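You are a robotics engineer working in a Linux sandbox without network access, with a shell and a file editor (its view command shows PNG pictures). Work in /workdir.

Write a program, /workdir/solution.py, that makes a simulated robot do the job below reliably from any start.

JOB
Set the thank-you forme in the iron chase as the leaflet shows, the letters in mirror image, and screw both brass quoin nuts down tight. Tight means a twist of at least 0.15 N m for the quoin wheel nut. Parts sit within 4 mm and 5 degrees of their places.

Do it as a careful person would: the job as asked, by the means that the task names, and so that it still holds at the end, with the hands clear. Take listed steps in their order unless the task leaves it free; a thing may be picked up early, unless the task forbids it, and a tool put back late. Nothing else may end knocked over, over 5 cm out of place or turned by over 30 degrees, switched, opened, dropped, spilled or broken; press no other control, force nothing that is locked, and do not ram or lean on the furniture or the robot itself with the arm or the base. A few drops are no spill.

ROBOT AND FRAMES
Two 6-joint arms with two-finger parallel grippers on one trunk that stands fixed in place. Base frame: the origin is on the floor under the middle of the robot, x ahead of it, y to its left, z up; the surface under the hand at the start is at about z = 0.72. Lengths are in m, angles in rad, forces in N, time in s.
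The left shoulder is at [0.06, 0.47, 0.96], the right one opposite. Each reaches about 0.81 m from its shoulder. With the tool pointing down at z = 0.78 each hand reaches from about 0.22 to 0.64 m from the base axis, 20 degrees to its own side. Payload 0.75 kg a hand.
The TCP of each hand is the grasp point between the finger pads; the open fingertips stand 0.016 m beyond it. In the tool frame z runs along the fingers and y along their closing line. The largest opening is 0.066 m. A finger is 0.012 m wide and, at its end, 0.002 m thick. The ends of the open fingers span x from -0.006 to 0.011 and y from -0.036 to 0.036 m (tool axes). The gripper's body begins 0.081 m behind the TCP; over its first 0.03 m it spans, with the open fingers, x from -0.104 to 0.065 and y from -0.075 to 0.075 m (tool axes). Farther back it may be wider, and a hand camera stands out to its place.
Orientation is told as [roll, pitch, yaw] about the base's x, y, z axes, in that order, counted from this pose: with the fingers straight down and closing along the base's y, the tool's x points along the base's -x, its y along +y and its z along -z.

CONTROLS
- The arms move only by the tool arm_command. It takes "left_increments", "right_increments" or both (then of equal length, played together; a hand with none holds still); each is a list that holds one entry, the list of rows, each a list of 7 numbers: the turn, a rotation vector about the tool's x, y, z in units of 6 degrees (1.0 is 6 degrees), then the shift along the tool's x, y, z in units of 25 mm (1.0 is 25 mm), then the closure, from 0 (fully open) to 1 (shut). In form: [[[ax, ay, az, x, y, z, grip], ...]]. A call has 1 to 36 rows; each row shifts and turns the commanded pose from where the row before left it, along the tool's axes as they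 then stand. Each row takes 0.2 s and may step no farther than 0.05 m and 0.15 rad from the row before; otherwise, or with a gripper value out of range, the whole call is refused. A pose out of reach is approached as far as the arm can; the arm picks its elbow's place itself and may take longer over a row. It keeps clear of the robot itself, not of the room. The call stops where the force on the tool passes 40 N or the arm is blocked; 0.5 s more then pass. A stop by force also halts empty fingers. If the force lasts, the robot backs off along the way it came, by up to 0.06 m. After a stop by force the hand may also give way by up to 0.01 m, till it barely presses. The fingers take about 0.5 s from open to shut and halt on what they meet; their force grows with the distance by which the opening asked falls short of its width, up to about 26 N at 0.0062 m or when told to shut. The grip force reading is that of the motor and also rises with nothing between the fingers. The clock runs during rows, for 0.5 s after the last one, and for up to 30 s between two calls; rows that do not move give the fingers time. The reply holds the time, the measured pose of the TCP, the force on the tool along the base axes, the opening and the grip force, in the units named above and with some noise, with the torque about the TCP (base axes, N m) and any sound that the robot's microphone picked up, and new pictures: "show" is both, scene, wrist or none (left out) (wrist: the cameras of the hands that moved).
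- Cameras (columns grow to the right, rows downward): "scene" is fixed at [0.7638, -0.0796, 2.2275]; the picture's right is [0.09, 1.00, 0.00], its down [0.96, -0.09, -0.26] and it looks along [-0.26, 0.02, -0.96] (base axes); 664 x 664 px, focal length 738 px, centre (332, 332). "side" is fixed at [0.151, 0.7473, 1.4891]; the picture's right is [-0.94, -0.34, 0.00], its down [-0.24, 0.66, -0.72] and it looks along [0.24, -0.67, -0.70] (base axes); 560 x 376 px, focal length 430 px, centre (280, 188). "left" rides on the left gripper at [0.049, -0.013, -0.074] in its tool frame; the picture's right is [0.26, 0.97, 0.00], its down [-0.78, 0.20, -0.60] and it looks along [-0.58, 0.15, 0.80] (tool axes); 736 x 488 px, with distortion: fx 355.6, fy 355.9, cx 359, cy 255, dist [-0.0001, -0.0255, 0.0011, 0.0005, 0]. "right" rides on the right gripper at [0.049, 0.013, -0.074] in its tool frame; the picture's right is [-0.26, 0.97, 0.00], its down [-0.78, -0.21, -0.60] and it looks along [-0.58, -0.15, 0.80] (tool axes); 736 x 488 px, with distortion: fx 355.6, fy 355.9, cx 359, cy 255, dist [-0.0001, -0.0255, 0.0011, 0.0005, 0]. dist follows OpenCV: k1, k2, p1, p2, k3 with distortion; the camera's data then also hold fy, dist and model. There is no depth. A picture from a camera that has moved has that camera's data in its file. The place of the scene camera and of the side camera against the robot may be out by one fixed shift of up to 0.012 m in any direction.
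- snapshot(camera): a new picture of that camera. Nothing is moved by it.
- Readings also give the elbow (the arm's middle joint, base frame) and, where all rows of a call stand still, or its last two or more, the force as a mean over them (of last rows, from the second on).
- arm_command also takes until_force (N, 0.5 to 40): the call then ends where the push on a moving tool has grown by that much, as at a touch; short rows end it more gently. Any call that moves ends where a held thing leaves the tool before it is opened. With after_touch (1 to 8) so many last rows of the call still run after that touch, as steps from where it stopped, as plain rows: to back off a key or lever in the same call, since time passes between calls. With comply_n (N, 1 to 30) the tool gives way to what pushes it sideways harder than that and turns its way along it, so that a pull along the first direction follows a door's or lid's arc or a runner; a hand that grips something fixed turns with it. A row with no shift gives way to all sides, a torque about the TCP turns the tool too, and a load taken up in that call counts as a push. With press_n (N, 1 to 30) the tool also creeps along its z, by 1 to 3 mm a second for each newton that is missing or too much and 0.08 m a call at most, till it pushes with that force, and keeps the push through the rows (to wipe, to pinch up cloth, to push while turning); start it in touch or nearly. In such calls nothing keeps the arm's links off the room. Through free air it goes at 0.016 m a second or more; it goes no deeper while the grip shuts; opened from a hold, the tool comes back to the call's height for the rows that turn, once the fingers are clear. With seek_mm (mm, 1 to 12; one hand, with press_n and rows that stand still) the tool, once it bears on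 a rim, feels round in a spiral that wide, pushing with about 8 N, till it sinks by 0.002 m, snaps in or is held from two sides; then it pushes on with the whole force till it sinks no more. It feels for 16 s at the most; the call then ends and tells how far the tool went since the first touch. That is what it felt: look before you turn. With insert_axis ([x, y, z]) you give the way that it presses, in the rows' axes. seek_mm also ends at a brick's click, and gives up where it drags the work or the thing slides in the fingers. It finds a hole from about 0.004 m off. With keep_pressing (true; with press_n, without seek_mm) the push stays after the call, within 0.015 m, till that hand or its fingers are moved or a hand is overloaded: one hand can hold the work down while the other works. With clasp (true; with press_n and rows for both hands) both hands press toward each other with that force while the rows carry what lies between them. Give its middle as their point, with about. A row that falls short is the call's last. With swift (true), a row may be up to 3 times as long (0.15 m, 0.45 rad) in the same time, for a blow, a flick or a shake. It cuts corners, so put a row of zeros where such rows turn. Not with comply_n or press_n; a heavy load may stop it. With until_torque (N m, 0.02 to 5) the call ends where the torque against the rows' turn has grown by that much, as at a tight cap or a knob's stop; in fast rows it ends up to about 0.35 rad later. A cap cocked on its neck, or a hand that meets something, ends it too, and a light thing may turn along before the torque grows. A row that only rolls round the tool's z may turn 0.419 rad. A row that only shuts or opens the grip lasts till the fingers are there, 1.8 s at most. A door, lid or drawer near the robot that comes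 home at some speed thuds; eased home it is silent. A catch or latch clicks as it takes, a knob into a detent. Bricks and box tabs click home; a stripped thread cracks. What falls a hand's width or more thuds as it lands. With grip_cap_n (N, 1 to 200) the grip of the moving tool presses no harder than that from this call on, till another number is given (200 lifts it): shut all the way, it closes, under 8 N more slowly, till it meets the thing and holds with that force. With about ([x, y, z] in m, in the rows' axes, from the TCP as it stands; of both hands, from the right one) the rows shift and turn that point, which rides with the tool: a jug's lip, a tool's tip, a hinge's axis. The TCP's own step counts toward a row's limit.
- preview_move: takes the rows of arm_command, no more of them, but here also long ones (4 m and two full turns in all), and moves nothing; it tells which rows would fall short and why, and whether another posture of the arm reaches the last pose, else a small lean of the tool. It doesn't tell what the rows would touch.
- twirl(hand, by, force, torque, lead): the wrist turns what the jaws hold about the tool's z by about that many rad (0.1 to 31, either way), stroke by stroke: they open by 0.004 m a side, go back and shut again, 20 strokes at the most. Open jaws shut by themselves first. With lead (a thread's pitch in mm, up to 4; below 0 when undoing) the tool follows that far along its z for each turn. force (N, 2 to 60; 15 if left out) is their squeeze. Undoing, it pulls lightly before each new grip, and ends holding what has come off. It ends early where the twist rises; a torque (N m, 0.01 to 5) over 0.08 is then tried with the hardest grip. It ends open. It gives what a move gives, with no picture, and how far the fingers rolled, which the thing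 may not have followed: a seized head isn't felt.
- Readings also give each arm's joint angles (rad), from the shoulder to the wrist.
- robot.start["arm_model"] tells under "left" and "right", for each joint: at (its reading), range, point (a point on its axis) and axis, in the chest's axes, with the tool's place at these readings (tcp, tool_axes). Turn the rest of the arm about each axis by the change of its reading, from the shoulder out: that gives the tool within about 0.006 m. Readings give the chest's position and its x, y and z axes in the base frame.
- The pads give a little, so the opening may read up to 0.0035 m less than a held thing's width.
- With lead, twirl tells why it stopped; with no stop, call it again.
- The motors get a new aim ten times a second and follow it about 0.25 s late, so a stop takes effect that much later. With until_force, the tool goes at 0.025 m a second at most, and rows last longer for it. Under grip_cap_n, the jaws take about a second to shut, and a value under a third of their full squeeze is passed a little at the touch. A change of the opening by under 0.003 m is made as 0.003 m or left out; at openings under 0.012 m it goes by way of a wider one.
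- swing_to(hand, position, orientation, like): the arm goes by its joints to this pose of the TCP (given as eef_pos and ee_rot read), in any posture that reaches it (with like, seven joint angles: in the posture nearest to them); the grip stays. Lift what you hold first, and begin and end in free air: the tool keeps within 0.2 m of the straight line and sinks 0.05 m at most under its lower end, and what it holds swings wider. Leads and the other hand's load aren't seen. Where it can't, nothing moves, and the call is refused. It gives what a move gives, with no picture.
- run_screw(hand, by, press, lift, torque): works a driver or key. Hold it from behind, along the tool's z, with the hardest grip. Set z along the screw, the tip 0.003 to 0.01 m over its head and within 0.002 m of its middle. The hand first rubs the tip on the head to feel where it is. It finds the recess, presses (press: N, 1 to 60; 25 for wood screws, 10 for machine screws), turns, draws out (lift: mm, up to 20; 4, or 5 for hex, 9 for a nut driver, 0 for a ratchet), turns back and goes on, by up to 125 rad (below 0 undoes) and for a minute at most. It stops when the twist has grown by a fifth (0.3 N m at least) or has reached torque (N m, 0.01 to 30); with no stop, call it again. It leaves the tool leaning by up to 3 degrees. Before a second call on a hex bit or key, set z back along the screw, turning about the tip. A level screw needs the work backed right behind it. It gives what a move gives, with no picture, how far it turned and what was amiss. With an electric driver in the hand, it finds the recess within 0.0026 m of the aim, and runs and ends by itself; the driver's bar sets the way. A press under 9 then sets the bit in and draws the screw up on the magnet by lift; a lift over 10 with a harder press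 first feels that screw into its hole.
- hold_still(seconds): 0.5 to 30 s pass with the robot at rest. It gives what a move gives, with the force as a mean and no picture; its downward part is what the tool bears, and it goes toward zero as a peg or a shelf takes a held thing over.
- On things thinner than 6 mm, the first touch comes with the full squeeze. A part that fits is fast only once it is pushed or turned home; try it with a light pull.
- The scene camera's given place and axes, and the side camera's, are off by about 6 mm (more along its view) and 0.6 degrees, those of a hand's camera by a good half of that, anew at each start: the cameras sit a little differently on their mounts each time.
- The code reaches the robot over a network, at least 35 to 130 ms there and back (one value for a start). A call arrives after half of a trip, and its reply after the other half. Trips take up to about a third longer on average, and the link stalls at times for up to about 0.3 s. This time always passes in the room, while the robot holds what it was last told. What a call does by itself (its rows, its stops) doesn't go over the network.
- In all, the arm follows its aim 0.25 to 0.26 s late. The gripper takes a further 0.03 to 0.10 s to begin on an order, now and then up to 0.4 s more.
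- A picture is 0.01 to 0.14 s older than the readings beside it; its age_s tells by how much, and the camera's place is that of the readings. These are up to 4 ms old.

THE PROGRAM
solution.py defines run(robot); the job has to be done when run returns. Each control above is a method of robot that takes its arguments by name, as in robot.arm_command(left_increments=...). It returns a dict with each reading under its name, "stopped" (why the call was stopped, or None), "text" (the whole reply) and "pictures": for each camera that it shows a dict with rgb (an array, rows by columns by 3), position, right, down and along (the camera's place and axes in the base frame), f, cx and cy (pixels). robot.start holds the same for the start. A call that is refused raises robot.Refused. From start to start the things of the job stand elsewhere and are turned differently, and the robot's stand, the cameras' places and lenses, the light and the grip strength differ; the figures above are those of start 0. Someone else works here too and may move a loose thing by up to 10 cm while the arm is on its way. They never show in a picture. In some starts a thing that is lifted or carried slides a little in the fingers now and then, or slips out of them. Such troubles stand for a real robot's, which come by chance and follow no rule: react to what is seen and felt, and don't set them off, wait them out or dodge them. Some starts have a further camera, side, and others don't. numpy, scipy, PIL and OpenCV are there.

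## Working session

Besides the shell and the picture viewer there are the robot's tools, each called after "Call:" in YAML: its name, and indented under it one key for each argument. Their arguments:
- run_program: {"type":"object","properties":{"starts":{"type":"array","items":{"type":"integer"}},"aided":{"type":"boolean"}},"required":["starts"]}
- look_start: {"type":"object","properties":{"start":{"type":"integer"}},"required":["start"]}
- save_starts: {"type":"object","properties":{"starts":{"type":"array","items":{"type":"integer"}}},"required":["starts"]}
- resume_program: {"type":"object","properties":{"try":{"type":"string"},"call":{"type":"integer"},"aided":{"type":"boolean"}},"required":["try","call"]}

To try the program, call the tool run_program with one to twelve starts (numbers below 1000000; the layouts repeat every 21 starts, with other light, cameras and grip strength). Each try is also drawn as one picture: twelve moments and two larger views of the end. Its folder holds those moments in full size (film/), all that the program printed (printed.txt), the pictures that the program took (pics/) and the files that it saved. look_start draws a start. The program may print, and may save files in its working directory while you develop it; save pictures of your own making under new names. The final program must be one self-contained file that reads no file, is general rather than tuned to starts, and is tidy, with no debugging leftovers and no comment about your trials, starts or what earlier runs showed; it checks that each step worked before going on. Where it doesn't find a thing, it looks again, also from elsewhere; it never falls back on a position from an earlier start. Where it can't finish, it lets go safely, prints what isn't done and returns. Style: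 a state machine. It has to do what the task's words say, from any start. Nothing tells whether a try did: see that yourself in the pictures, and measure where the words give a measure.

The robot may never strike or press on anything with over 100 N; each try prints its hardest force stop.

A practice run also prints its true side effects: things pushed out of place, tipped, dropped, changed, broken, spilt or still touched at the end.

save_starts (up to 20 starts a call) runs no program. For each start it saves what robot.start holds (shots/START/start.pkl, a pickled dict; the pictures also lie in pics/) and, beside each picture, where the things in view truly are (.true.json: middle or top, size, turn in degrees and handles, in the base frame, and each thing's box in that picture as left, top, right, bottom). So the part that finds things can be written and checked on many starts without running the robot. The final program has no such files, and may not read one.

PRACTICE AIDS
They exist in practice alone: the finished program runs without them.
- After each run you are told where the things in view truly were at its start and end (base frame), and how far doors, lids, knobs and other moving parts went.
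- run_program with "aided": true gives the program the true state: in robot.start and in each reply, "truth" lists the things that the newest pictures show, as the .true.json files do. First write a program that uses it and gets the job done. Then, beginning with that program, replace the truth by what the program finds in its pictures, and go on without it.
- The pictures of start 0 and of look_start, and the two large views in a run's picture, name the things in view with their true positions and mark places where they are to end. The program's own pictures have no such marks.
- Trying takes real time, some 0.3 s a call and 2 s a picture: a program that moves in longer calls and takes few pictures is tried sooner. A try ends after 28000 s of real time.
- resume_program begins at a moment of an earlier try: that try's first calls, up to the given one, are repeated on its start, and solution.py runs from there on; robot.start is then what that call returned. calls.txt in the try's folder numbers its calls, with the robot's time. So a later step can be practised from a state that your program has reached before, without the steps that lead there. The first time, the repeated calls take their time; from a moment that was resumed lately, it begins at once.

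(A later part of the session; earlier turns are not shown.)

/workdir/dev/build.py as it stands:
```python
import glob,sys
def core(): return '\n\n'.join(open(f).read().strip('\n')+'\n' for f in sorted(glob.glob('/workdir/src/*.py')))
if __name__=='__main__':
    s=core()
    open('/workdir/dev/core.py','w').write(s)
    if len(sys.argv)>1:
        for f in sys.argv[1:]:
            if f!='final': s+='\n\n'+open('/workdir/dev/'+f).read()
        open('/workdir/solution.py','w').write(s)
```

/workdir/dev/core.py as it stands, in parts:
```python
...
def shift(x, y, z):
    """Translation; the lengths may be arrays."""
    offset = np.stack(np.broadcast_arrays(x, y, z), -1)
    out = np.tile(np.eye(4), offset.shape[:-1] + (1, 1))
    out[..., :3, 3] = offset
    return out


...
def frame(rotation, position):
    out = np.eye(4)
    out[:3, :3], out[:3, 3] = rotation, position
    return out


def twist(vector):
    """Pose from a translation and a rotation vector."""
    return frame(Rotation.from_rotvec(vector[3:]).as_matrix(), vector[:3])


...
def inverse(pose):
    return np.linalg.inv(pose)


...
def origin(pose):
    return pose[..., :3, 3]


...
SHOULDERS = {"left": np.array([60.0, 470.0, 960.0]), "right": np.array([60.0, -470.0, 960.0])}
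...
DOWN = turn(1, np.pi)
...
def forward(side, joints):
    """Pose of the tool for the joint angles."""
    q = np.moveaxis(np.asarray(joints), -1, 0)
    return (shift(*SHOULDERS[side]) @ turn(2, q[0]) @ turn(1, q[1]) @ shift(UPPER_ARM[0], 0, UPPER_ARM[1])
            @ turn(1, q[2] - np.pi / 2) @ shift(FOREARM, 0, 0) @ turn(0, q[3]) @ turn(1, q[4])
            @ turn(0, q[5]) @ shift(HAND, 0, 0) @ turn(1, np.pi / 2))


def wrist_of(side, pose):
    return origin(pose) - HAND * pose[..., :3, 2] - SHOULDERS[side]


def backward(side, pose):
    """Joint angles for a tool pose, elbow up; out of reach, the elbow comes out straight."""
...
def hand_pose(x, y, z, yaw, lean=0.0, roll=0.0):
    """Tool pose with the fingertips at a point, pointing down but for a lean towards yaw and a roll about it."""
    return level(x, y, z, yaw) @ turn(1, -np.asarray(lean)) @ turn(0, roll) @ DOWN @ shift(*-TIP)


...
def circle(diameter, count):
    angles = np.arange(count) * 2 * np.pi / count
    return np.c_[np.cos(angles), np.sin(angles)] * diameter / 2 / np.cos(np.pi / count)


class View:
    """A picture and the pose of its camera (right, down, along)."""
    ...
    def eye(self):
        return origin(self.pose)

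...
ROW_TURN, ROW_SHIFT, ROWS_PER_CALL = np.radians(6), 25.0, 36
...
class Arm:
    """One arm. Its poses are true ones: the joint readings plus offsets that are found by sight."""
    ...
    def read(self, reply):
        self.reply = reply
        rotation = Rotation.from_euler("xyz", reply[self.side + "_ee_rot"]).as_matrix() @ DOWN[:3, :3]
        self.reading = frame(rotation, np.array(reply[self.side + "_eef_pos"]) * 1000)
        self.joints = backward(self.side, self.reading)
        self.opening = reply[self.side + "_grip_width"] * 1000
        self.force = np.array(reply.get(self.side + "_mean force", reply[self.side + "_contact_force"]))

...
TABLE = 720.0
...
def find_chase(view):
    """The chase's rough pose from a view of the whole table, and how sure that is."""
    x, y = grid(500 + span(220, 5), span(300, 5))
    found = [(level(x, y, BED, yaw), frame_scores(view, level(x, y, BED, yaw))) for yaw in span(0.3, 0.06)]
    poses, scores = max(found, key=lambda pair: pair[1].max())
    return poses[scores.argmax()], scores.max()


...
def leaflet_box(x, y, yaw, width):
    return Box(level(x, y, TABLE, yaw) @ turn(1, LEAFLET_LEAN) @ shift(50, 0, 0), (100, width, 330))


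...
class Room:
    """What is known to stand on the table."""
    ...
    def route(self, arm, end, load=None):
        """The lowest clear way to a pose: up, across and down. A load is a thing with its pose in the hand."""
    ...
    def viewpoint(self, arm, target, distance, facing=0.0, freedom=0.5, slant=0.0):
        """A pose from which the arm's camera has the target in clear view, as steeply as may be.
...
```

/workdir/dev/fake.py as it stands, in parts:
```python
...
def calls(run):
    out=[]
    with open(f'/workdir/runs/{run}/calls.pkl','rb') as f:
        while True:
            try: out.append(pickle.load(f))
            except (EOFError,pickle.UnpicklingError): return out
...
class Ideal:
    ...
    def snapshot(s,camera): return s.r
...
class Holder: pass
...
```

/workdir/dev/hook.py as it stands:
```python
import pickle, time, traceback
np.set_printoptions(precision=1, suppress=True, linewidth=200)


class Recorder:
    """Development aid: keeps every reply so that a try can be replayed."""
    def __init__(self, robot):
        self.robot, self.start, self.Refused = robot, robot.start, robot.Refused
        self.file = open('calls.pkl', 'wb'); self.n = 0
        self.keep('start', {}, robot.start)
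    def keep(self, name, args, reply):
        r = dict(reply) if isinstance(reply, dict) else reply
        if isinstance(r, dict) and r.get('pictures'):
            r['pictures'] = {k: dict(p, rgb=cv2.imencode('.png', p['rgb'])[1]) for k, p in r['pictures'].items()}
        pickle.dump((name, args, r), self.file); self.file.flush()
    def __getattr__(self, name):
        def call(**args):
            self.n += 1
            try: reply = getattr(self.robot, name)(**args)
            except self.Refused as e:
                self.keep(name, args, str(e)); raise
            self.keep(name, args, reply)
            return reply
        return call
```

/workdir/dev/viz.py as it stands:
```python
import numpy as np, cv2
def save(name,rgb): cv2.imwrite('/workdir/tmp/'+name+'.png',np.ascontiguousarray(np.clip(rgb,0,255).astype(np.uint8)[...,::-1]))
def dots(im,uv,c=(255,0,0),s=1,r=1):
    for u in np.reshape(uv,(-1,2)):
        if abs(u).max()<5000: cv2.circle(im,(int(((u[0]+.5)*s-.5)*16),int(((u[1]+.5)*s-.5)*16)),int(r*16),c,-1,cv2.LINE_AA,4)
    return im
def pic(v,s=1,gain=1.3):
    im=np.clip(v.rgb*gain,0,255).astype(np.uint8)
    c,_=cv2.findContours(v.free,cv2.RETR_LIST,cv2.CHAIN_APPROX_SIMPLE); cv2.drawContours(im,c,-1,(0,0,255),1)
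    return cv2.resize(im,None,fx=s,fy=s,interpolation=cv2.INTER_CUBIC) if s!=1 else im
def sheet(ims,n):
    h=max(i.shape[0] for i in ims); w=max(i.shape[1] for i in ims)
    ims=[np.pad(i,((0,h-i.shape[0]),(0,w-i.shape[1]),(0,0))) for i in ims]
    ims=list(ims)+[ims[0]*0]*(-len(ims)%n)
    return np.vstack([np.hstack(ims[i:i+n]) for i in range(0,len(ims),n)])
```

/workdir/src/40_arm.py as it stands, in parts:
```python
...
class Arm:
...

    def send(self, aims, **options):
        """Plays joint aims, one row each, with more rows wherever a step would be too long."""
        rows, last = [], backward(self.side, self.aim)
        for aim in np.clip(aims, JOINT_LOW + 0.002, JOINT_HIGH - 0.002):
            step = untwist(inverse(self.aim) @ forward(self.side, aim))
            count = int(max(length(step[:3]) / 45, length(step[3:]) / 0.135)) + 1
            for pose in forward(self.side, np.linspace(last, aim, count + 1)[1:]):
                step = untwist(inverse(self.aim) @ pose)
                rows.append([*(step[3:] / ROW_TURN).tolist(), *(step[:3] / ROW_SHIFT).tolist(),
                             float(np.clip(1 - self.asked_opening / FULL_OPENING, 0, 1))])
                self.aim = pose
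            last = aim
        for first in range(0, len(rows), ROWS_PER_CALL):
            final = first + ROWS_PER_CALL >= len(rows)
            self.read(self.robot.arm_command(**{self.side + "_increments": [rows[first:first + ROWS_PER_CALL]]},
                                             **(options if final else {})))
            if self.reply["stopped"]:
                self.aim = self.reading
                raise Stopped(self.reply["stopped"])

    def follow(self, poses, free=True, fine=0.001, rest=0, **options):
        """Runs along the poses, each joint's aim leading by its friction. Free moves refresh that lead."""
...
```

View /workdir/tmp/a.png

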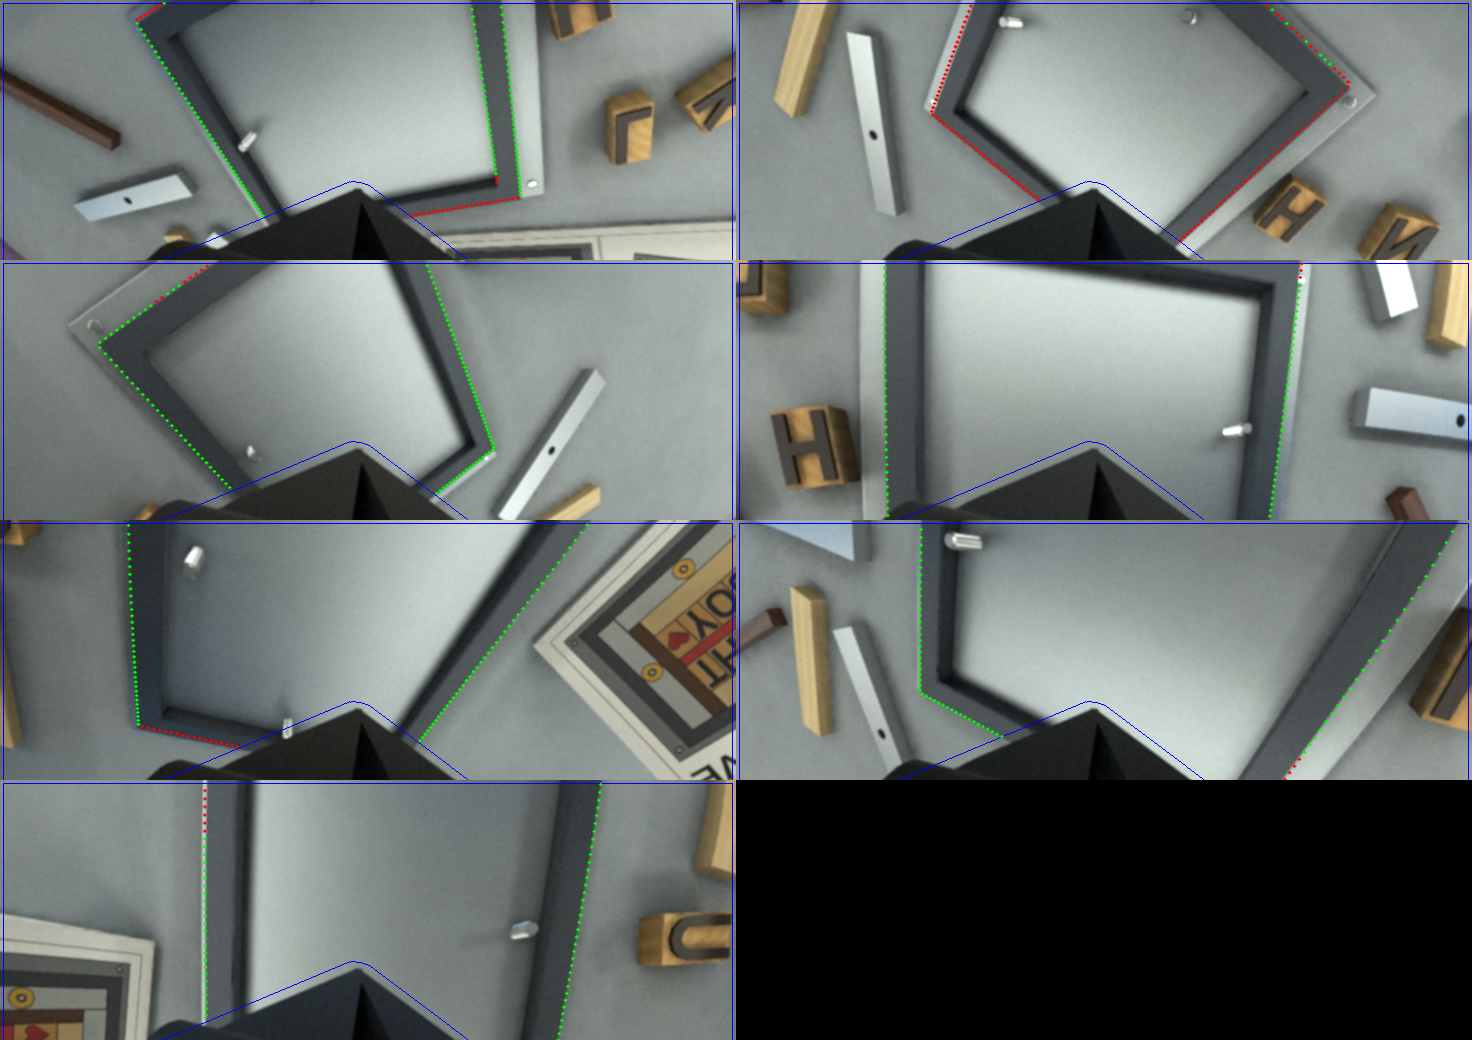

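```bash
cd /workdir/dev; cat >> fake.py <<'E'
def joint_log(run):
    cs=calls(run); r=Holder(); r.start=cs[0][2]; A={s:Arm(r,s) for s in SHOULDERS}; out=[]
    for n,(name,k,rep) in enumerate(cs):
        if name!='arm_command' or isinstance(rep,str): continue
        for s,a in A.items():
            if s+'_increments' not in k: continue
            aims=[backward(s,a.aim)]
            for row in k[s+'_increments'][0]:
                a.aim=a.aim@twist(np.r_[np.array(row[3:6])*25,np.array(row[:3])*ROW_TURN]); aims.append(backward(s,a.aim))
            q0=a.joints; a.read(rep); out.append(dict(n=n,side=s,aims=np.array(aims),q0=q0,q=a.joints,t=rep['time_s'],force=a.force,show='show' in k))
            if rep['stopped']: a.aim=a.reading
    return out
E
cat > t10.py <<'E'
from fake import *
np.set_printoptions(precision=0,suppress=True,linewidth=200,formatter={'float':lambda v:f'{v:4.0f}'})
L=joint_log('007_start0'); k=0
for d in L:
    if d['n']>120 and d['side']=='right' and k<42:
        k+=1; print(d['n'],f"{d['t']:.1f}",len(d['aims'])-1,'S' if d['show'] else ' ','aim-q0',(d['aims'][-1]-d['q0'])*1000,'dq',(d['q']-d['q0'])*1000,'aim-q',(d['aims'][-1]-d['q'])*1000)
E
python t10.py
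```

```text
127 264.1 23   aim-q0 [-327  417  104  139 -482 1369] dq [-320  417  103  163 -479 1350] aim-q [  -8   -0    1  -24   -3   19]
128 265.1 2   aim-q0 [ -10    4   -3  -26   -4   25] dq [  -6   10    0   14   -2   -8] aim-q [  -4   -6   -3  -41   -2   33]
129 266.1 2   aim-q0 [   2  -23   -7  -47    0   39] dq [   1   -4   -2  -16   -1   19] aim-q [   2  -19   -5  -30    1   20]
130 267.1 2   aim-q0 [  -1   -3   -8  -36    3   25] dq [   0    0   -4   -6    4   -3] aim-q [  -2   -3   -3  -31   -1   28]
131 268.1 2   aim-q0 [  -2   -3    3  -37   -5   34] dq [   1    0    1   -5   -4   13] aim-q [  -2   -3    2  -32   -1   21]
132 269.0 2   aim-q0 [  -2  -10   -5  -38    2   -1] dq [  -1    1   -1   -2    1  -27] aim-q [  -1  -11   -4  -36    1   26]
133 269.8 1 S aim-q0 [  -2  -11    3  -19   -0   14] dq [   0    0   -1    8    2   -5] aim-q [  -2  -11    5  -27   -2   19]
134 278.0 36   aim-q0 [ 554  874 -1679 -288  824 -2119] dq [ 554  896 -1719 -277  842 -2115] aim-q [  -0  -22   40  -10  -19   -4]
135 279.0 2   aim-q0 [  -7  -37   55   16  -21  -10] dq [  -2    1    7   22    1   -7] aim-q [  -5  -38   48   -7  -22   -3]
136 280.0 2   aim-q0 [  -2  -44   54  -17  -28   -6] dq [   0   -6   25   -3  -14   -7] aim-q [  -2  -38   29  -14  -14    2]
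137 280.9 2   aim-q0 [  -2  -44   35   -4  -18   25] dq [  -0   -1   10    2   -7   26] aim-q [  -2  -43   25   -6  -11   -1]
138 282.0 2   aim-q0 [  -2  -49   26  -15   -8  -23] dq [   0   -3   -6   -5    9  -26] aim-q [  -3  -46   32  -10  -17    3]
139 283.1 2   aim-q0 [  -3  -51   37   -0  -20   19] dq [   0  -10   11    8   -9   19] aim-q [  -3  -41   26   -9  -11    0]
140 283.9 1 S aim-q0 [  -2  -26   15  -17   -8    6] dq [  -0    2    1   -4   -2    3] aim-q [  -2  -27   14  -13   -6    3]
141 286.9 12   aim-q0 [ 264 -773 1436   62 -650  854] dq [ 262 -753 1423   68 -644  850] aim-q [   2  -21   13   -6   -6    4]
142 287.9 2   aim-q0 [   3   12  -12   -5   -0   -4] dq [   1    7  -10   -2   -1   -2] aim-q [   3    5   -2   -2    1   -3]
143 288.9 2   aim-q0 [   3   11   -4    0    4   -5] dq [   1    7   -0    3   -2   -8] aim-q [   3    4   -4   -2    6    3]
144 289.9 2   aim-q0 [  -1    8   -6   -1   11    9] dq [  -0    2   -2    6    0    0] aim-q [  -1    6   -4   -7   10    9]
145 290.8 2   aim-q0 [  -1    9   -5  -30   15   11] dq [   1    5   -4  -21    7    5] aim-q [  -1    5   -1   -9    8    6]
146 291.8 2   aim-q0 [  -1  -15   23   11    1   -1] dq [  -1   -1   17   15   -0   -3] aim-q [  -1  -15    6   -3    1    2]
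147 292.7 1 S aim-q0 [  -1  -16    6  -12   -0    4] dq [  -0   -0    0   -2   -0   -4] aim-q [  -1  -15    6  -10   -0    8]
148 295.1 9   aim-q0 [-105  282 -537   66  242  561] dq [-102  278 -530   72  237  553] aim-q [  -4    4   -7   -6    6    8]
149 296.0 2   aim-q0 [   4  -17  -10  -22  -10    9] dq [   1    1   -6  -14   -8    4] aim-q [   3  -18   -4   -8   -3    4]
150 297.0 2   aim-q0 [  -1  -38   16    6   12   -1] dq [   0  -13   10    5    0   -2] aim-q [  -1  -25    6    1   12    1]
151 298.0 2   aim-q0 [  -1   15  -14    5   15   -0] dq [  -0   10   -8    6    9   -1] aim-q [  -1    5   -5   -1    6    1]
152 299.0 2   aim-q0 [  -1    6    1   -7   -9    3] dq [   0    6   -2    1   -2   -4] aim-q [  -1   -0    3   -8   -6    7]
153 300.0 2   aim-q0 [  -1  -35    3   -8   -7   10] dq [  -0  -12   -1    1   -5   -0] aim-q [  -1  -23    4   -9   -2   10]
154 300.8 1 S aim-q0 [  -1  -12    2   -7    2    5] dq [  -0   -2    2    1   -3    1] aim-q [  -1  -10    1   -9    5    3]
155 304.8 17   aim-q0 [ -16  409 -791  -55  313 -1311] dq [ -12  415 -800  -51  319 -1308] aim-q [  -5   -6    9   -5   -6   -3]
156 305.8 2   aim-q0 [  -2  -33   23  -18  -17   -5] dq [  -0    3   -2  -11   -1   -5] aim-q [  -1  -36   25   -6  -16    0]
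157 306.7 2   aim-q0 [  -1  -42   31    4  -22   10] dq [  -0   -7   17    9  -18    7] aim-q [  -1  -35   14   -5   -4    3]
158 307.7 2   aim-q0 [  -1  -36    0  -11    6   -6] dq [  -0    4  -20   -4   18   -8] aim-q [  -1  -40   20   -6  -11    2]
159 308.8 2   aim-q0 [  -1  -44   34   -1  -19    7] dq [   1   -5    7   -0   -2    8] aim-q [  -2  -39   27   -1  -16   -0]
160 309.7 2   aim-q0 [  -2  -41   33    0  -22   -4] dq [  -0   -1    7   -0   -6    2] aim-q [  -2  -40   26    0  -16   -6]
161 310.5 1 S aim-q0 [  -1  -21   15   -4  -10   -0] dq [   0   -3   14    5  -15   -1] aim-q [  -1  -18    2   -9    5    0]
162 314.3 16   aim-q0 [ 669 -686 1274   66 -528 1357] dq [ 669 -672 1269   53 -525 1367] aim-q [   0  -14    5   13   -3  -10]
163 315.3 2   aim-q0 [  -7   23  -12   19    7  -15] dq [  -4   15   -4   11   -4   -7] aim-q [  -3    7   -8    8   11   -8]
164 316.3 2   aim-q0 [   3   13  -14   10   17  -11] dq [   0    8   -7    1    7   -8] aim-q [   2    6   -7    8   10   -3]
165 317.2 2   aim-q0 [   3    7  -11    9   16   -2] dq [   0    0   -1    0    1    0] aim-q [   3    7  -10    9   15   -2]
166 318.2 2   aim-q0 [   4    9  -14   10   20   -1] dq [   2    6  -13    1   18    5] aim-q [   1    3   -2    9    2   -6]
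167 319.2 2   aim-q0 [  -5  -37   24    1  -18   -7] dq [  -1  -19   18   -8  -18    1] aim-q [  -4  -18    5    9   -0   -8]
168 319.9 1 S aim-q0 [  -1  -11    4    1    1   -6] dq [   0    0   -1   -5    1    3] aim-q [  -1  -12    5    6   -0   -8]
```

```bash
cd /workdir/dev; cat >> viz.py <<'E'
def plot(series,w=480,h=320,xr=None,yr=None,title='',line=False):
    im=np.full((h,w,3),255,np.uint8); X=np.concatenate([np.ravel(s[0]) for s in series]); Y=np.concatenate([np.ravel(s[1]) for s in series])
    xr=xr or (X.min(),X.max()); yr=yr or (Y.min(),Y.max())
    f=lambda x,y:(int(30+(x-xr[0])/(xr[1]-xr[0]+1e-9)*(w-40)),int(h-20-(y-yr[0])/(yr[1]-yr[0]+1e-9)*(h-35)))
    for ax,r in enumerate((xr,yr)):
        st=10**np.floor(np.log10((r[1]-r[0])/2+1e-9)); st*=2 if (r[1]-r[0])/st>12 else 1
        for t in np.arange(np.ceil(r[0]/st),r[1]/st+1e-6)*st:
            a,b=(f(t,yr[0]),f(t,yr[1])) if ax==0 else (f(xr[0],t),f(xr[1],t)); cv2.line(im,a,b,(150,)*3 if abs(t)<1e-9 else (228,)*3)
            cv2.putText(im,f'{t:g}',(a[0]-8,h-5) if ax==0 else (0,a[1]+3),0,.35,(0,0,0))
    cols=[(220,0,0),(0,150,0),(0,0,230),(200,140,0),(160,0,180),(0,170,190),(0,0,0),(130,130,130)]
    for k,(x,y) in enumerate(series):
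        P=[f(a,b) for a,b in zip(np.ravel(x),np.ravel(y))]
        for p in P: cv2.circle(im,p,2,cols[k%8],-1)
        if line and P: cv2.polylines(im,[np.array(P,np.int32)],False,cols[k%8])
    cv2.putText(im,title,(35,12),0,.45,(0,0,0)); return im
E
cat > t10.py <<'E'
from fake import *
from viz import *
import collections,re
S=[[] for _ in range(6)]; notes=collections.Counter()
for k in (0,3,8,10,12,19):
    for name,a,r in calls(f'007_start{k}'):
        for l in r['text'].split('\n'):
            if not re.match(r'(left|right|chest|time_s|truth)',l): notes[re.sub(r'[-\d.]+','#',l)[:200]]+=1
    L=[d for d in joint_log(f'007_start{k}') if len(d['aims'])==3 and d['q'][2]>.8 and d['q'][4]>.7]
    for j in range(6): S[j].append((np.array([(d['aims'][-1]-d['q0'])[j] for d in L])*1000,np.array([(d['q']-d['q0'])[j] for d in L])*1000))
print(notes.most_common(8))
save('a',sheet([plot(S[j],520,420,(-50,40),(-25,25),f'J{j+1} dq vs aim-q0') for j in range(6)],3))
E
python t10.py
```

```text
[('taken', 6)]
```

View /workdir/tmp/a.png

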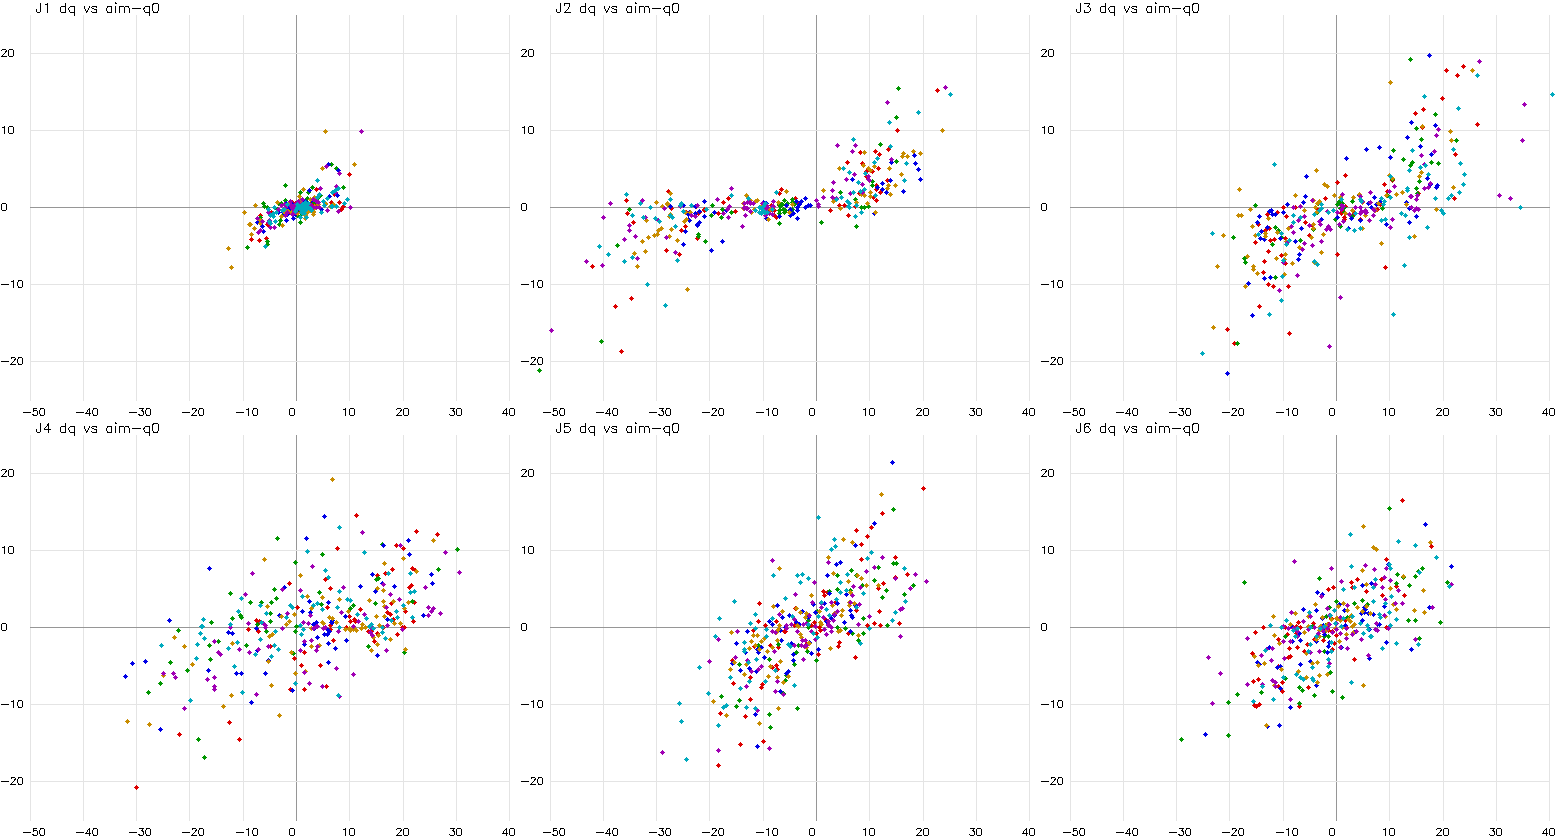

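```bash
cd /workdir/dev; cat > t10.py <<'E'
from fake import *
from viz import *
np.set_printoptions(precision=1,suppress=True,linewidth=200)
def basis(q):
    def U(q):
        T=forward('left',q); return np.array([(59.55*-np.sin(q[1])+300*np.cos(q[1]))/300,wrist_of('left',T)[2]/300,T[2,2],T[2,0]])
    return np.array([(U(q+d)-U(q))/1e-5 for d in np.eye(6)*1e-5])
D=[]
for k in (0,3,8,10,12,19):
    for d in joint_log(f'007_start{k}'):
        if d['q'][2]>.7 and d['q'][4]>.5: d['g']=(k,d['side']); d['B']=basis(d['q']); D.append(d)
G=sorted({d['g'] for d in D}); ims=[]
for j in range(6):
    S=[d for d in D if abs(d['q']-d['q0'])[j]>(.003 if j else .002)]
    sg=np.array([np.sign((d['q']-d['q0'])[j] if len(d['aims'])<4 else (d['aims'][-1]-d['aims'][-3])[j]) for d in S]); lg=np.array([len(d['aims'])>3 for d in S])
    B=np.array([d['B'][j] for d in S]); y=np.array([(d['aims'][-1]-d['q'])[j] for d in S])*1000
    X=np.c_[sg*~lg,sg*lg,B,sg*abs(B[:,1:3]).sum(1)]
    c=least_squares(lambda c:np.r_[X@c-y,c*.01],np.zeros(X.shape[1]),loss='soft_l1',f_scale=2).x; r=y-X@c
    print('J',j+1,len(S),c,'rms small/long',r[~lg].std().round(1),r[lg].std().round(1),'groups',np.array([r[[d['g']==g for d in S]].mean() for g in G]))
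    ims.append(plot([((B@c[2:6])[m],y[m]) for m in ((sg>0)&~lg,(sg<0)&~lg,(sg>0)&lg,(sg<0)&lg)],520,420,title=f'J{j+1}'))
save('a',sheet(ims,3))
E
python t10.py
```

```text
J 1 254 [2.6 1.9 0.  0.  0.  0.  0. ] rms small/long 2.6 3.4 groups [-0.  -0.7 -0.6  2.6 -0.6  0.1 -0.5 -1.1 -0.1  1.7  0.9  1.8]
J 2 326 [6.9 6.7 8.2 4.  7.3 2.3 4. ] rms small/long 6.1 4.4 groups [ 1.3 -1.4  1.2 -1.3  3.4  2.   1.8 -0.5 -2.8 -4.2  0.2 -0.9]
J 3 440 [ 9.2 10.2  0.  -4.8 -3.5 -2.7 -4.9] rms small/long 8.9 7.4 groups [-1.9  1.2  0.6 -2.6 -3.3  0.8 -6.6  4.  -0.8 10.   5.9 -3.3]
J 4 430 [  0.4   3.1  -0.    0.  -53.1  10.    2.1] rms small/long 12.8 12.3 groups [  9.6  -6.1   0.5 -14.9   7.3 -10.6   8.1   0.6   7.5 -10.8   4.3 -11.4]
J 5 472 [ 0.5  3.6  0.   0.   5.6 -1.9  1.1] rms small/long 6.3 6.4 groups [-0.6  1.6  1.6  2.  -1.2 -3.2  0.3 -5.4  3.  -4.1 -6.3  1.9]
J 6 400 [ 1.2  1.7  0.   0.   0.  11.6  0. ] rms small/long 8.0 7.9 groups [-3.3  6.6 -2.6  7.  -2.9  5.  -4.3  2.  -4.6  4.2 -0.5  6.4]
```

View /workdir/tmp/a.png

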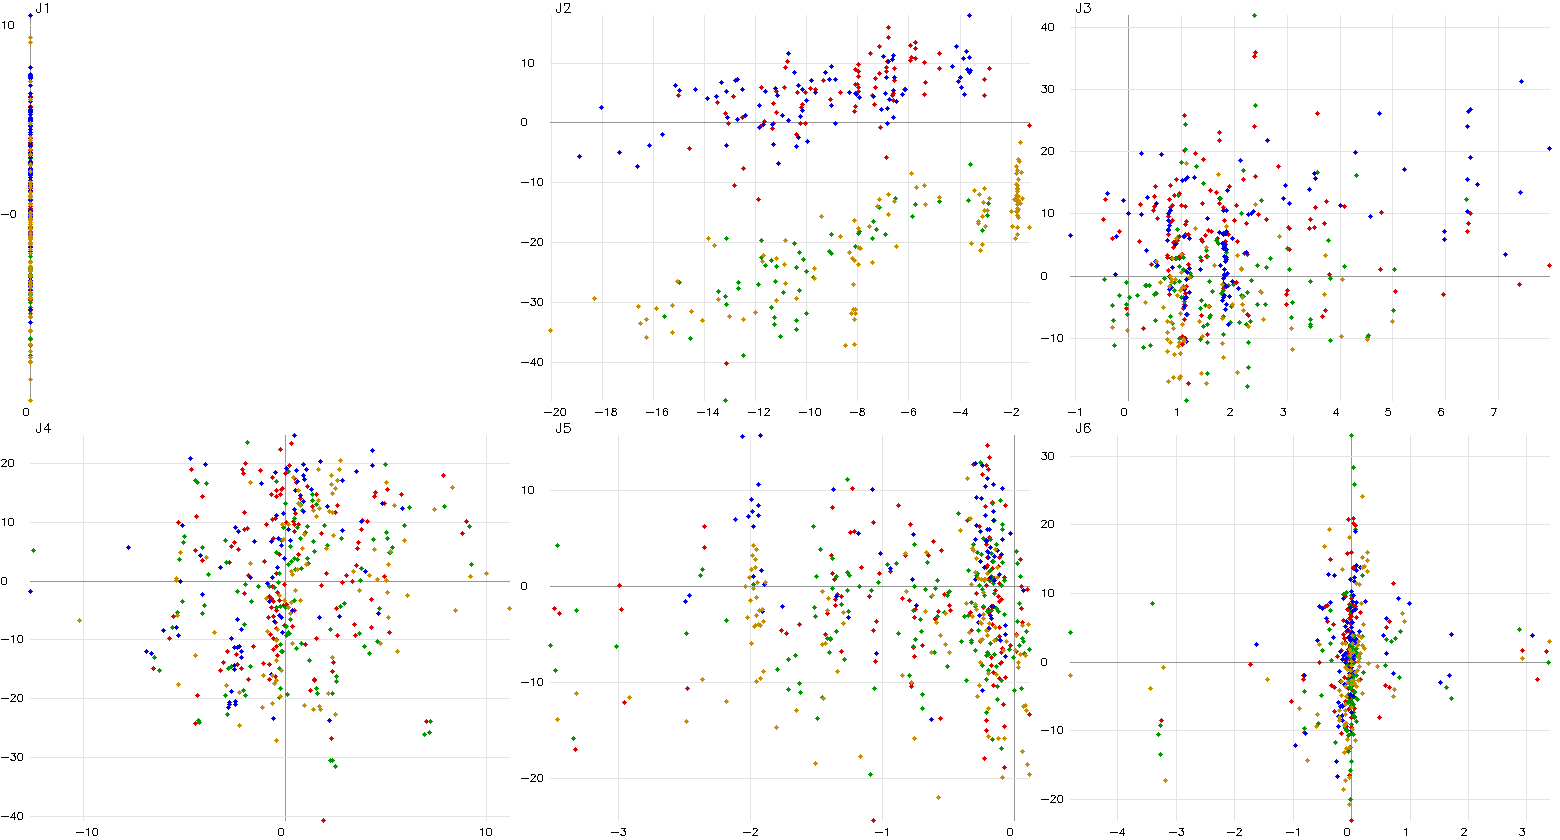

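```bash
cd /workdir/dev; cat > t10.py <<'E'
from fake import *
from viz import *
np.set_printoptions(precision=1,suppress=True,linewidth=200)
def basis(q):
    def U(q):
        T=forward('left',q); return np.array([(59.55*-np.sin(q[1])+300*np.cos(q[1]))/300,wrist_of('left',T)[2]/300,T[2,2]])
    return np.array([(U(q+d)-U(q))/1e-5 for d in np.eye(6)*1e-5])
G={}
for k in (0,3,8,10,12,19):
    L=joint_log(f'007_start{k}')
    for s in SHOULDERS:
        D=[d for d in L if d['side']==s]; T0=forward(s,D[0]['aims'][0]); D=[d for d in D if d['q'][2]>.6 and d['q'][4]>.5]
        sg=np.array([np.sign(d['q']-d['q0']) if len(d['aims'])<4 else np.sign(d['aims'][-1]-d['aims'][-3]) for d in D])
        G[k,s]=dict(T0=T0,A=np.array([forward(s,d['aims'][-1]) for d in D]),q=np.array([d['q'] for d in D]),q0=np.array([d['q0'] for d in D]),sg=sg,m=np.array([abs(d['q']-d['q0'])>[.0015,.002,.004,.003,.004,.003] for d in D]),B=np.array([basis(d['q']) for d in D]),lg=np.array([len(d['aims'])>3 for d in D]),sm=np.array([len(d['aims'])==3 for d in D]))
def aims(g,s,e):
    T1=shift(*e[:3])@frame(Rotation.from_rotvec(e[3:]/1000).as_matrix()@g['T0'][:3,:3],origin(g['T0']))
    return backward(s,T1@inverse(g['T0'])@g['A'])
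def model(g,c):
    c=c.reshape(6,5); tau=g['B']@[1.0,1.0,.35]
    return c[:,0]*tau+g['sg']*(np.where(g['lg'][:,None],c[:,1],c[:,2])+c[:,3]*abs(tau)),tau
def res(x):
    R=[]
    for i,((k,s),g) in enumerate(G.items()): R.append((((aims(g,s,x[30+6*i:36+6*i])-g['q'])*1000-model(g,x[:30])[0])*g['m']).ravel())
    return np.concatenate(R+[x*.02])
x=least_squares(res,np.zeros(30+6*len(G)),loss='soft_l1',f_scale=2).x
print(x[:30].reshape(6,5))
for i,(k,g) in enumerate(G.items()): print(k,x[30+6*i:36+6*i],Rotation.from_matrix((g['T0']@DOWN)[:3,:3]).as_rotvec()*1000)
r=res(x)[:-len(x)].reshape(-1,6); print([np.round(np.std(c[c!=0]),1) for c in r.T])
S=[[] for _ in range(6)]
for i,((k,s),g) in enumerate(G.items()):
    a=aims(g,s,x[30+6*i:36+6*i]); tau=model(g,x[:30])[1]; u=(a-g['q0'])*1000-x[:30:5]*tau
    for j in range(6): S[j].append((u[g['sm'],j],(g['q']-g['q0'])[g['sm'],j]*1000))
save('a',sheet([plot(S[j],520,420,(-40,40),(-25,25),f'J{j+1} dq vs aim-q0') for j in range(6)],3))
E
python t10.py
```

```text
[[ 0.   2.4  2.4 -0.   0. ]
 [ 9.   8.9  7.1  2.3  0. ]
 [ 7.3 14.3 10.4 -8.  -0. ]
 [22.1  2.4  2.  -6.   0. ]
 [13.7  4.   0.2 -2.8 -0. ]
 [ 0.   2.6  0.7  0.   0. ]]
(0, 'left') [  0.3  -1.2   9.9 -15.8 -13.4   0.9] [12.  10.  -5.1]
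(0, 'right') [  0.7   1.1   6.5  10.5 -17.4   0.8] [-7. 12.  1.]
(3, 'left') [  1.9  -0.3   7.9  -6.7 -20.6  -0.2] [ 5. 16. -3.]
(3, 'right') [ 0.3 -0.6  8.9 20.4 -9.4 -1.5] [-16.    7.    3.1]
(8, 'left') [ -0.5  -0.4   8.2 -13.8 -11.4   1.2] [12.   9.  -5.1]
(8, 'right') [  1.3   0.9   8.2  14.8 -13.9  -2.6] [-9. 11.  3.]
(10, 'left') [ -1.4   0.3   9.7 -17.9  -9.8  -1.1] [14.   9.  -5.1]
(10, 'right') [  0.2   0.4   7.5   6.9 -15.3   1. ] [-5. 14.  0.]
(12, 'left') [  1.3  -1.3   5.3 -14.6 -14.9  -1.1] [11.  10.  -3.1]
(12, 'right') [  1.7   1.2  10.2  15.5 -17.3   2.9] [-10.   11.    1.1]
(19, 'left') [  1.6  -1.6   8.5 -10.8 -15.8   1. ] [10.  12.  -4.1]
(19, 'right') [  0.8   1.7   8.9  19.2 -11.2  -0.4] [-14.   7.   5.]
[np.float64(2.2), np.float64(6.3), np.float64(6.2), np.float64(2.6), np.float64(4.6), np.float64(3.6)]
```

View /workdir/tmp/a.png

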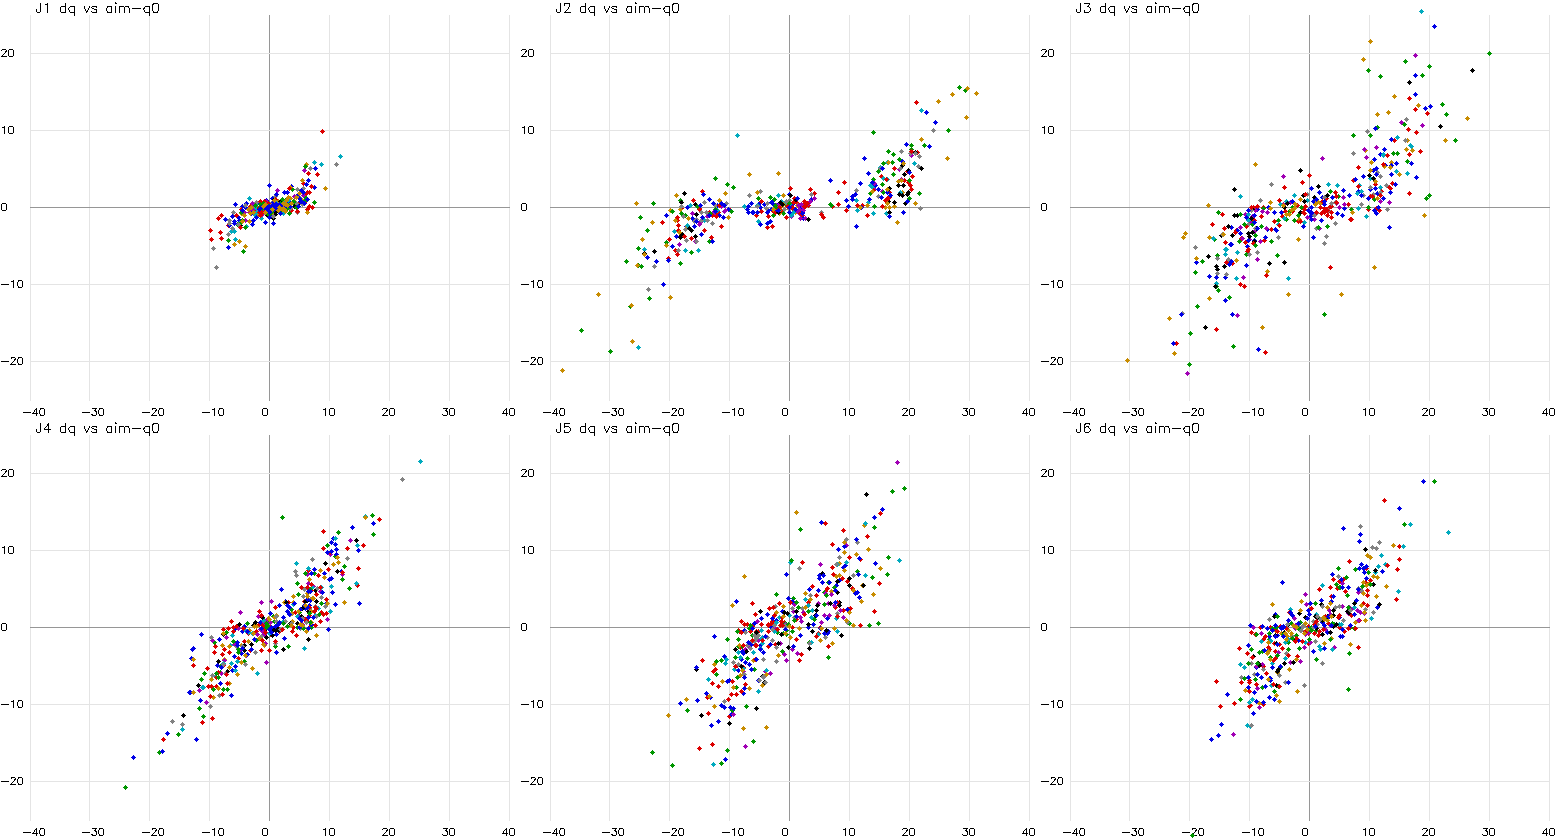

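```bash
cd /workdir/src
python - <<'E'
s=open('40_arm.py').read()
s=s.replace('''    def send(self''','''    def anchor(self):
        """Makes the pose that the rows count from a known one."""
        aim = forward(self.side, self.joints + self.lead.mean(0))
        self.read(self.robot.swing_to(hand=self.side, position=(origin(aim) / 1000).tolist(),
                                      orientation=Rotation.from_matrix((aim @ DOWN)[:3, :3]).as_euler("xyz").tolist(),
                                      like=list(self.reply[self.side + "_joint angles"])))
        self.aim = aim

    def send(self''')
open('40_arm.py','w').write(s)
E
cd ../dev; cat > exp1.py <<'E'
def run(robot):
    robot = Recorder(robot); log = []
    try: explore(robot, log)
    except Exception: traceback.print_exc()
    pickle.dump(log, open('tags.pkl', 'wb'))


def explore(robot, log):
    room = Room(); A = {s: Arm(robot, s) for s in SHOULDERS}
    def go(a, T): a.follow(room.route(a, T), free=False, rest=1)
    def park(a): go(a, hand_pose(340, SHOULDERS[a.side][1] * 1.1, 930, 0))
    def look(a, tag):
        v = a.look(); log.append((robot.n, a.side, tag)); return v
    for a in A.values():
        a.anchor(); park(a)
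    r = robot.snapshot(camera='scene'); log.append((robot.n, 'scene', 'scene'))
    rough, score = find_chase(View(r['pictures']['scene'])); room.chase = rough
    room.leaflet = leaflet_box(origin(rough)[0] + 105, 300, 0, 1000)
    rs = np.random.default_rng(1)
    for a in A.values():
        for dist, slant in ((300, 0), (260, .6), (190, 0)):
            for facing in (0, .8, 1.6, 2.5, -2.5, -1.6, -.8):
                T = room.viewpoint(a, origin(rough), dist, facing, 0.25, slant)
                if T is not None: go(a, T); look(a, 'chase')
        sg = 1 if a.side == 'left' else -1
        for rad, az in ((560, -1.1), (580, -.55), (560, 0), (420, .4), (280, 0), (300, -.6), (380, -1.1)):
            T = room.viewpoint(a, np.r_[SHOULDERS[a.side][:2] + rad * np.array([np.cos(az), sg * np.sin(az)]), TABLE], 290)
            if T is not None: go(a, T); look(a, 'survey')
        T = hand_pose(420, sg * 130, 790, -sg * .5, .1); go(a, T); q = a.joints + a.lead.mean(0)
        amp = np.array([10, 30, 24, 14, 14, 14]) / 1000
        for k in range(50):
            ph = (k / 40 + np.array([0, 0, .25, .1, .6, .35])) * 2 * np.pi
            a.send((q + amp * np.arcsin(np.sin(ph)) / (np.pi / 2))[None]); log.append((robot.n, a.side, 'ramp'))
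        park(a)
E
python build.py hook.py exp1.py
```

```text
(no output)
```

Call:
run_program:
  starts: [0,10,19]

```text
start 0: the program ran to its end; ended at 375 s after 227 calls; force stops 0; side effects: none; picture: runs/008_start0/film.png
truly, at the start (base frame, m): wood letter o block middle [0.328, 0.155, 0.732], turned 169.0 degrees; wood letter t block middle [0.44, 0.419, 0.732], turned -59.0 degrees; wood heart ornament middle [0.538, 0.243, 0.732], turned -84.0 degrees; wood letter n block middle [0.418, 0.153, 0.732], turned -64.0 degrees; wood letter u block middle [0.304, -0.067, 0.732], turned 99.0 degrees; wood letter k block middle [0.533, 0.168, 0.732], turned -148.0 degrees; wood letter a block middle [0.461, 0.332, 0.732], turned -92.0 degrees; wood heart ornament middle [0.544, 0.322, 0.732], turned 86.0 degrees; wood letter h block middle [0.452, 0.083, 0.732], turned -80.0 degrees; wood letter y block middle [0.535, 0.474, 0.732], turned 93.0 degrees; wide furniture block middle [0.276, -0.18, 0.727], turned 84.0 degrees; wide furniture block middle [0.631, -0.345, 0.727], turned -8.0 degrees; narrow furniture block middle [0.388, -0.36, 0.727], turned 130.0 degrees; narrow furniture block middle [0.637, -0.455, 0.727], turned 32.0 degrees; reglet strip middle [0.342, -0.585, 0.727], turned 170.0 degrees; quoin bar middle [0.503, -0.351, 0.727], turned -90.0 degrees
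truly, at the end (base frame, m): wood letter o block middle [0.328, 0.155, 0.732], turned 169.0 degrees; wood letter t block middle [0.44, 0.419, 0.732], turned -59.0 degrees; wood heart ornament middle [0.538, 0.243, 0.732], turned -84.0 degrees; wood letter n block middle [0.418, 0.153, 0.732], turned -64.0 degrees; wood letter u block middle [0.304, -0.067, 0.732], turned 99.0 degrees; wood letter k block middle [0.533, 0.168, 0.732], turned -148.0 degrees; wood letter a block middle [0.461, 0.332, 0.732], turned -92.0 degrees; wood heart ornament middle [0.544, 0.322, 0.732], turned 86.0 degrees; wood letter h block middle [0.452, 0.083, 0.732], turned -80.0 degrees; wood letter y block middle [0.535, 0.474, 0.732], turned 93.0 degrees; wide furniture block middle [0.276, -0.18, 0.727], turned 84.0 degrees; wide furniture block middle [0.631, -0.345, 0.727], turned -8.0 degrees; narrow furniture block middle [0.388, -0.36, 0.727], turned 130.0 degrees; narrow furniture block middle [0.637, -0.455, 0.727], turned 32.0 degrees; reglet strip middle [0.342, -0.585, 0.727], turned 170.0 degrees; quoin bar middle [0.503, -0.351, 0.727], turned -90.0 degrees

start 10: the program ran to its end; ended at 378 s after 227 calls; force stops 0; side effects: none; picture: runs/008_start10/film.png
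truly, at the start (base frame, m): wood letter o block middle [0.326, -0.151, 0.732], turned -106.0 degrees; wood letter t block middle [0.371, 0.271, 0.732], turned -116.0 degrees; wood heart ornament middle [0.456, 0.096, 0.732], turned 86.0 degrees; wood letter n block middle [0.372, -0.093, 0.732], turned -174.0 degrees; wood letter u block middle [0.271, 0.002, 0.732], turned 27.0 degrees; wood letter k block middle [0.357, 0.113, 0.732], turned 179.0 degrees; wood letter a block middle [0.565, 0.185, 0.732], turned -109.0 degrees; wood heart ornament middle [0.46, 0.186, 0.732], turned 35.0 degrees; wood letter h block middle [0.617, 0.389, 0.732], turned -104.0 degrees; wood letter y block middle [0.523, 0.336, 0.732], turned -116.0 degrees; wide furniture block middle [0.333, -0.353, 0.727], turned -97.0 degrees; wide furniture block middle [0.487, -0.371, 0.727], turned -66.0 degrees; narrow furniture block middle [0.396, -0.392, 0.727], turned -179.0 degrees; narrow furniture block middle [0.451, -0.575, 0.727], turned 130.0 degrees; reglet strip middle [0.358, -0.662, 0.727], turned 175.0 degrees; quoin bar middle [0.63, -0.472, 0.727], turned 34.0 degrees
truly, at the end (base frame, m): wood letter o block middle [0.326, -0.151, 0.732], turned -106.0 degrees; wood letter t block middle [0.371, 0.271, 0.732], turned -116.0 degrees; wood heart ornament middle [0.388, 0.049, 0.732], turned 89.0 degrees; wood letter n block middle [0.372, -0.093, 0.732], turned -174.0 degrees; wood letter u block middle [0.271, 0.002, 0.732], turned 27.0 degrees; wood letter k block middle [0.357, 0.113, 0.732], turned 179.0 degrees; wood letter a block middle [0.565, 0.185, 0.732], turned -109.0 degrees; wood heart ornament middle [0.46, 0.186, 0.732], turned 35.0 degrees;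 wood letter h block middle [0.617, 0.389, 0.732], turned -104.0 degrees; wood letter y block middle [0.523, 0.336, 0.732], turned -116.0 degrees; wide furniture block middle [0.333, -0.353, 0.727], turned -97.0 degrees; wide furniture block middle [0.487, -0.371, 0.727], turned -66.0 degrees; narrow furniture block middle [0.396, -0.392, 0.727], turned -179.0 degrees; narrow furniture block middle [0.451, -0.575, 0.727], turned 130.0 degrees; reglet strip middle [0.358, -0.662, 0.727], turned 175.0 degrees; quoin bar middle [0.63, -0.472, 0.727], turned 34.0 degrees

start 19: the program ran to its end; ended at 374 s after 227 calls; force stops 0; side effects: none; picture: runs/008_start19/film.png
truly, at the start (base frame, m): wood letter o block middle [0.293, 0.081, 0.732], turned -146.0 degrees; wood letter t block middle [0.354, 0.074, 0.732], turned -18.0 degrees; wood heart ornament middle [0.375, 0.159, 0.732], turned -139.0 degrees; wood letter n block middle [0.372, 0.278, 0.732], turned -75.0 degrees; wood letter u block middle [0.642, 0.483, 0.732], turned -79.0 degrees; wood letter k block middle [0.448, 0.177, 0.732], turned 26.0 degrees; wood letter a block middle [0.532, 0.366, 0.732], turned 40.0 degrees; wood heart ornament middle [0.419, 0.503, 0.732], turned 131.0 degrees; wood letter h block middle [0.354, 0.502, 0.732], turned 158.0 degrees; wood letter y block middle [0.49, 0.271, 0.732], turned 48.0 degrees; wide furniture block middle [0.297, -0.14, 0.727], turned 104.0 degrees; wide furniture block middle [0.534, -0.286, 0.727], turned -92.0 degrees; narrow furniture block middle [0.606, -0.456, 0.727], turned -93.0 degrees; narrow furniture block middle [0.617, -0.559, 0.727], turned 127.0 degrees; reglet strip middle [0.519, -0.397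, 0.727], turned -14.0 degrees; quoin bar middle [0.343, -0.385, 0.727], turned -116.0 degrees
truly, at the end (base frame, m): wood letter o block middle [0.293, 0.081, 0.732], turned -146.0 degrees; wood letter t block middle [0.354, 0.074, 0.732], turned -18.0 degrees; wood heart ornament middle [0.331, 0.217, 0.732], turned -138.0 degrees; wood letter n block middle [0.372, 0.278, 0.732], turned -75.0 degrees; wood letter u block middle [0.642, 0.483, 0.732], turned -79.0 degrees; wood letter k block middle [0.448, 0.177, 0.732], turned 26.0 degrees; wood letter a block middle [0.532, 0.366, 0.732], turned 40.0 degrees; wood heart ornament middle [0.419, 0.503, 0.732], turned 131.0 degrees; wood letter h block middle [0.354, 0.502, 0.732], turned 158.0 degrees; wood letter y block middle [0.49, 0.271, 0.732], turned 48.0 degrees; wide furniture block middle [0.297, -0.14, 0.727], turned 104.0 degrees; wide furniture block middle [0.534, -0.286, 0.727], turned -92.0 degrees; narrow furniture block middle [0.606, -0.456, 0.727], turned -93.0 degrees; narrow furniture block middle [0.617, -0.559, 0.727], turned 127.0 degrees; reglet strip middle [0.519, -0.397, 0.727], turned -14.0 degrees; quoin bar middle [0.343, -0.385, 0.727], turned -116.0 degrees
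```

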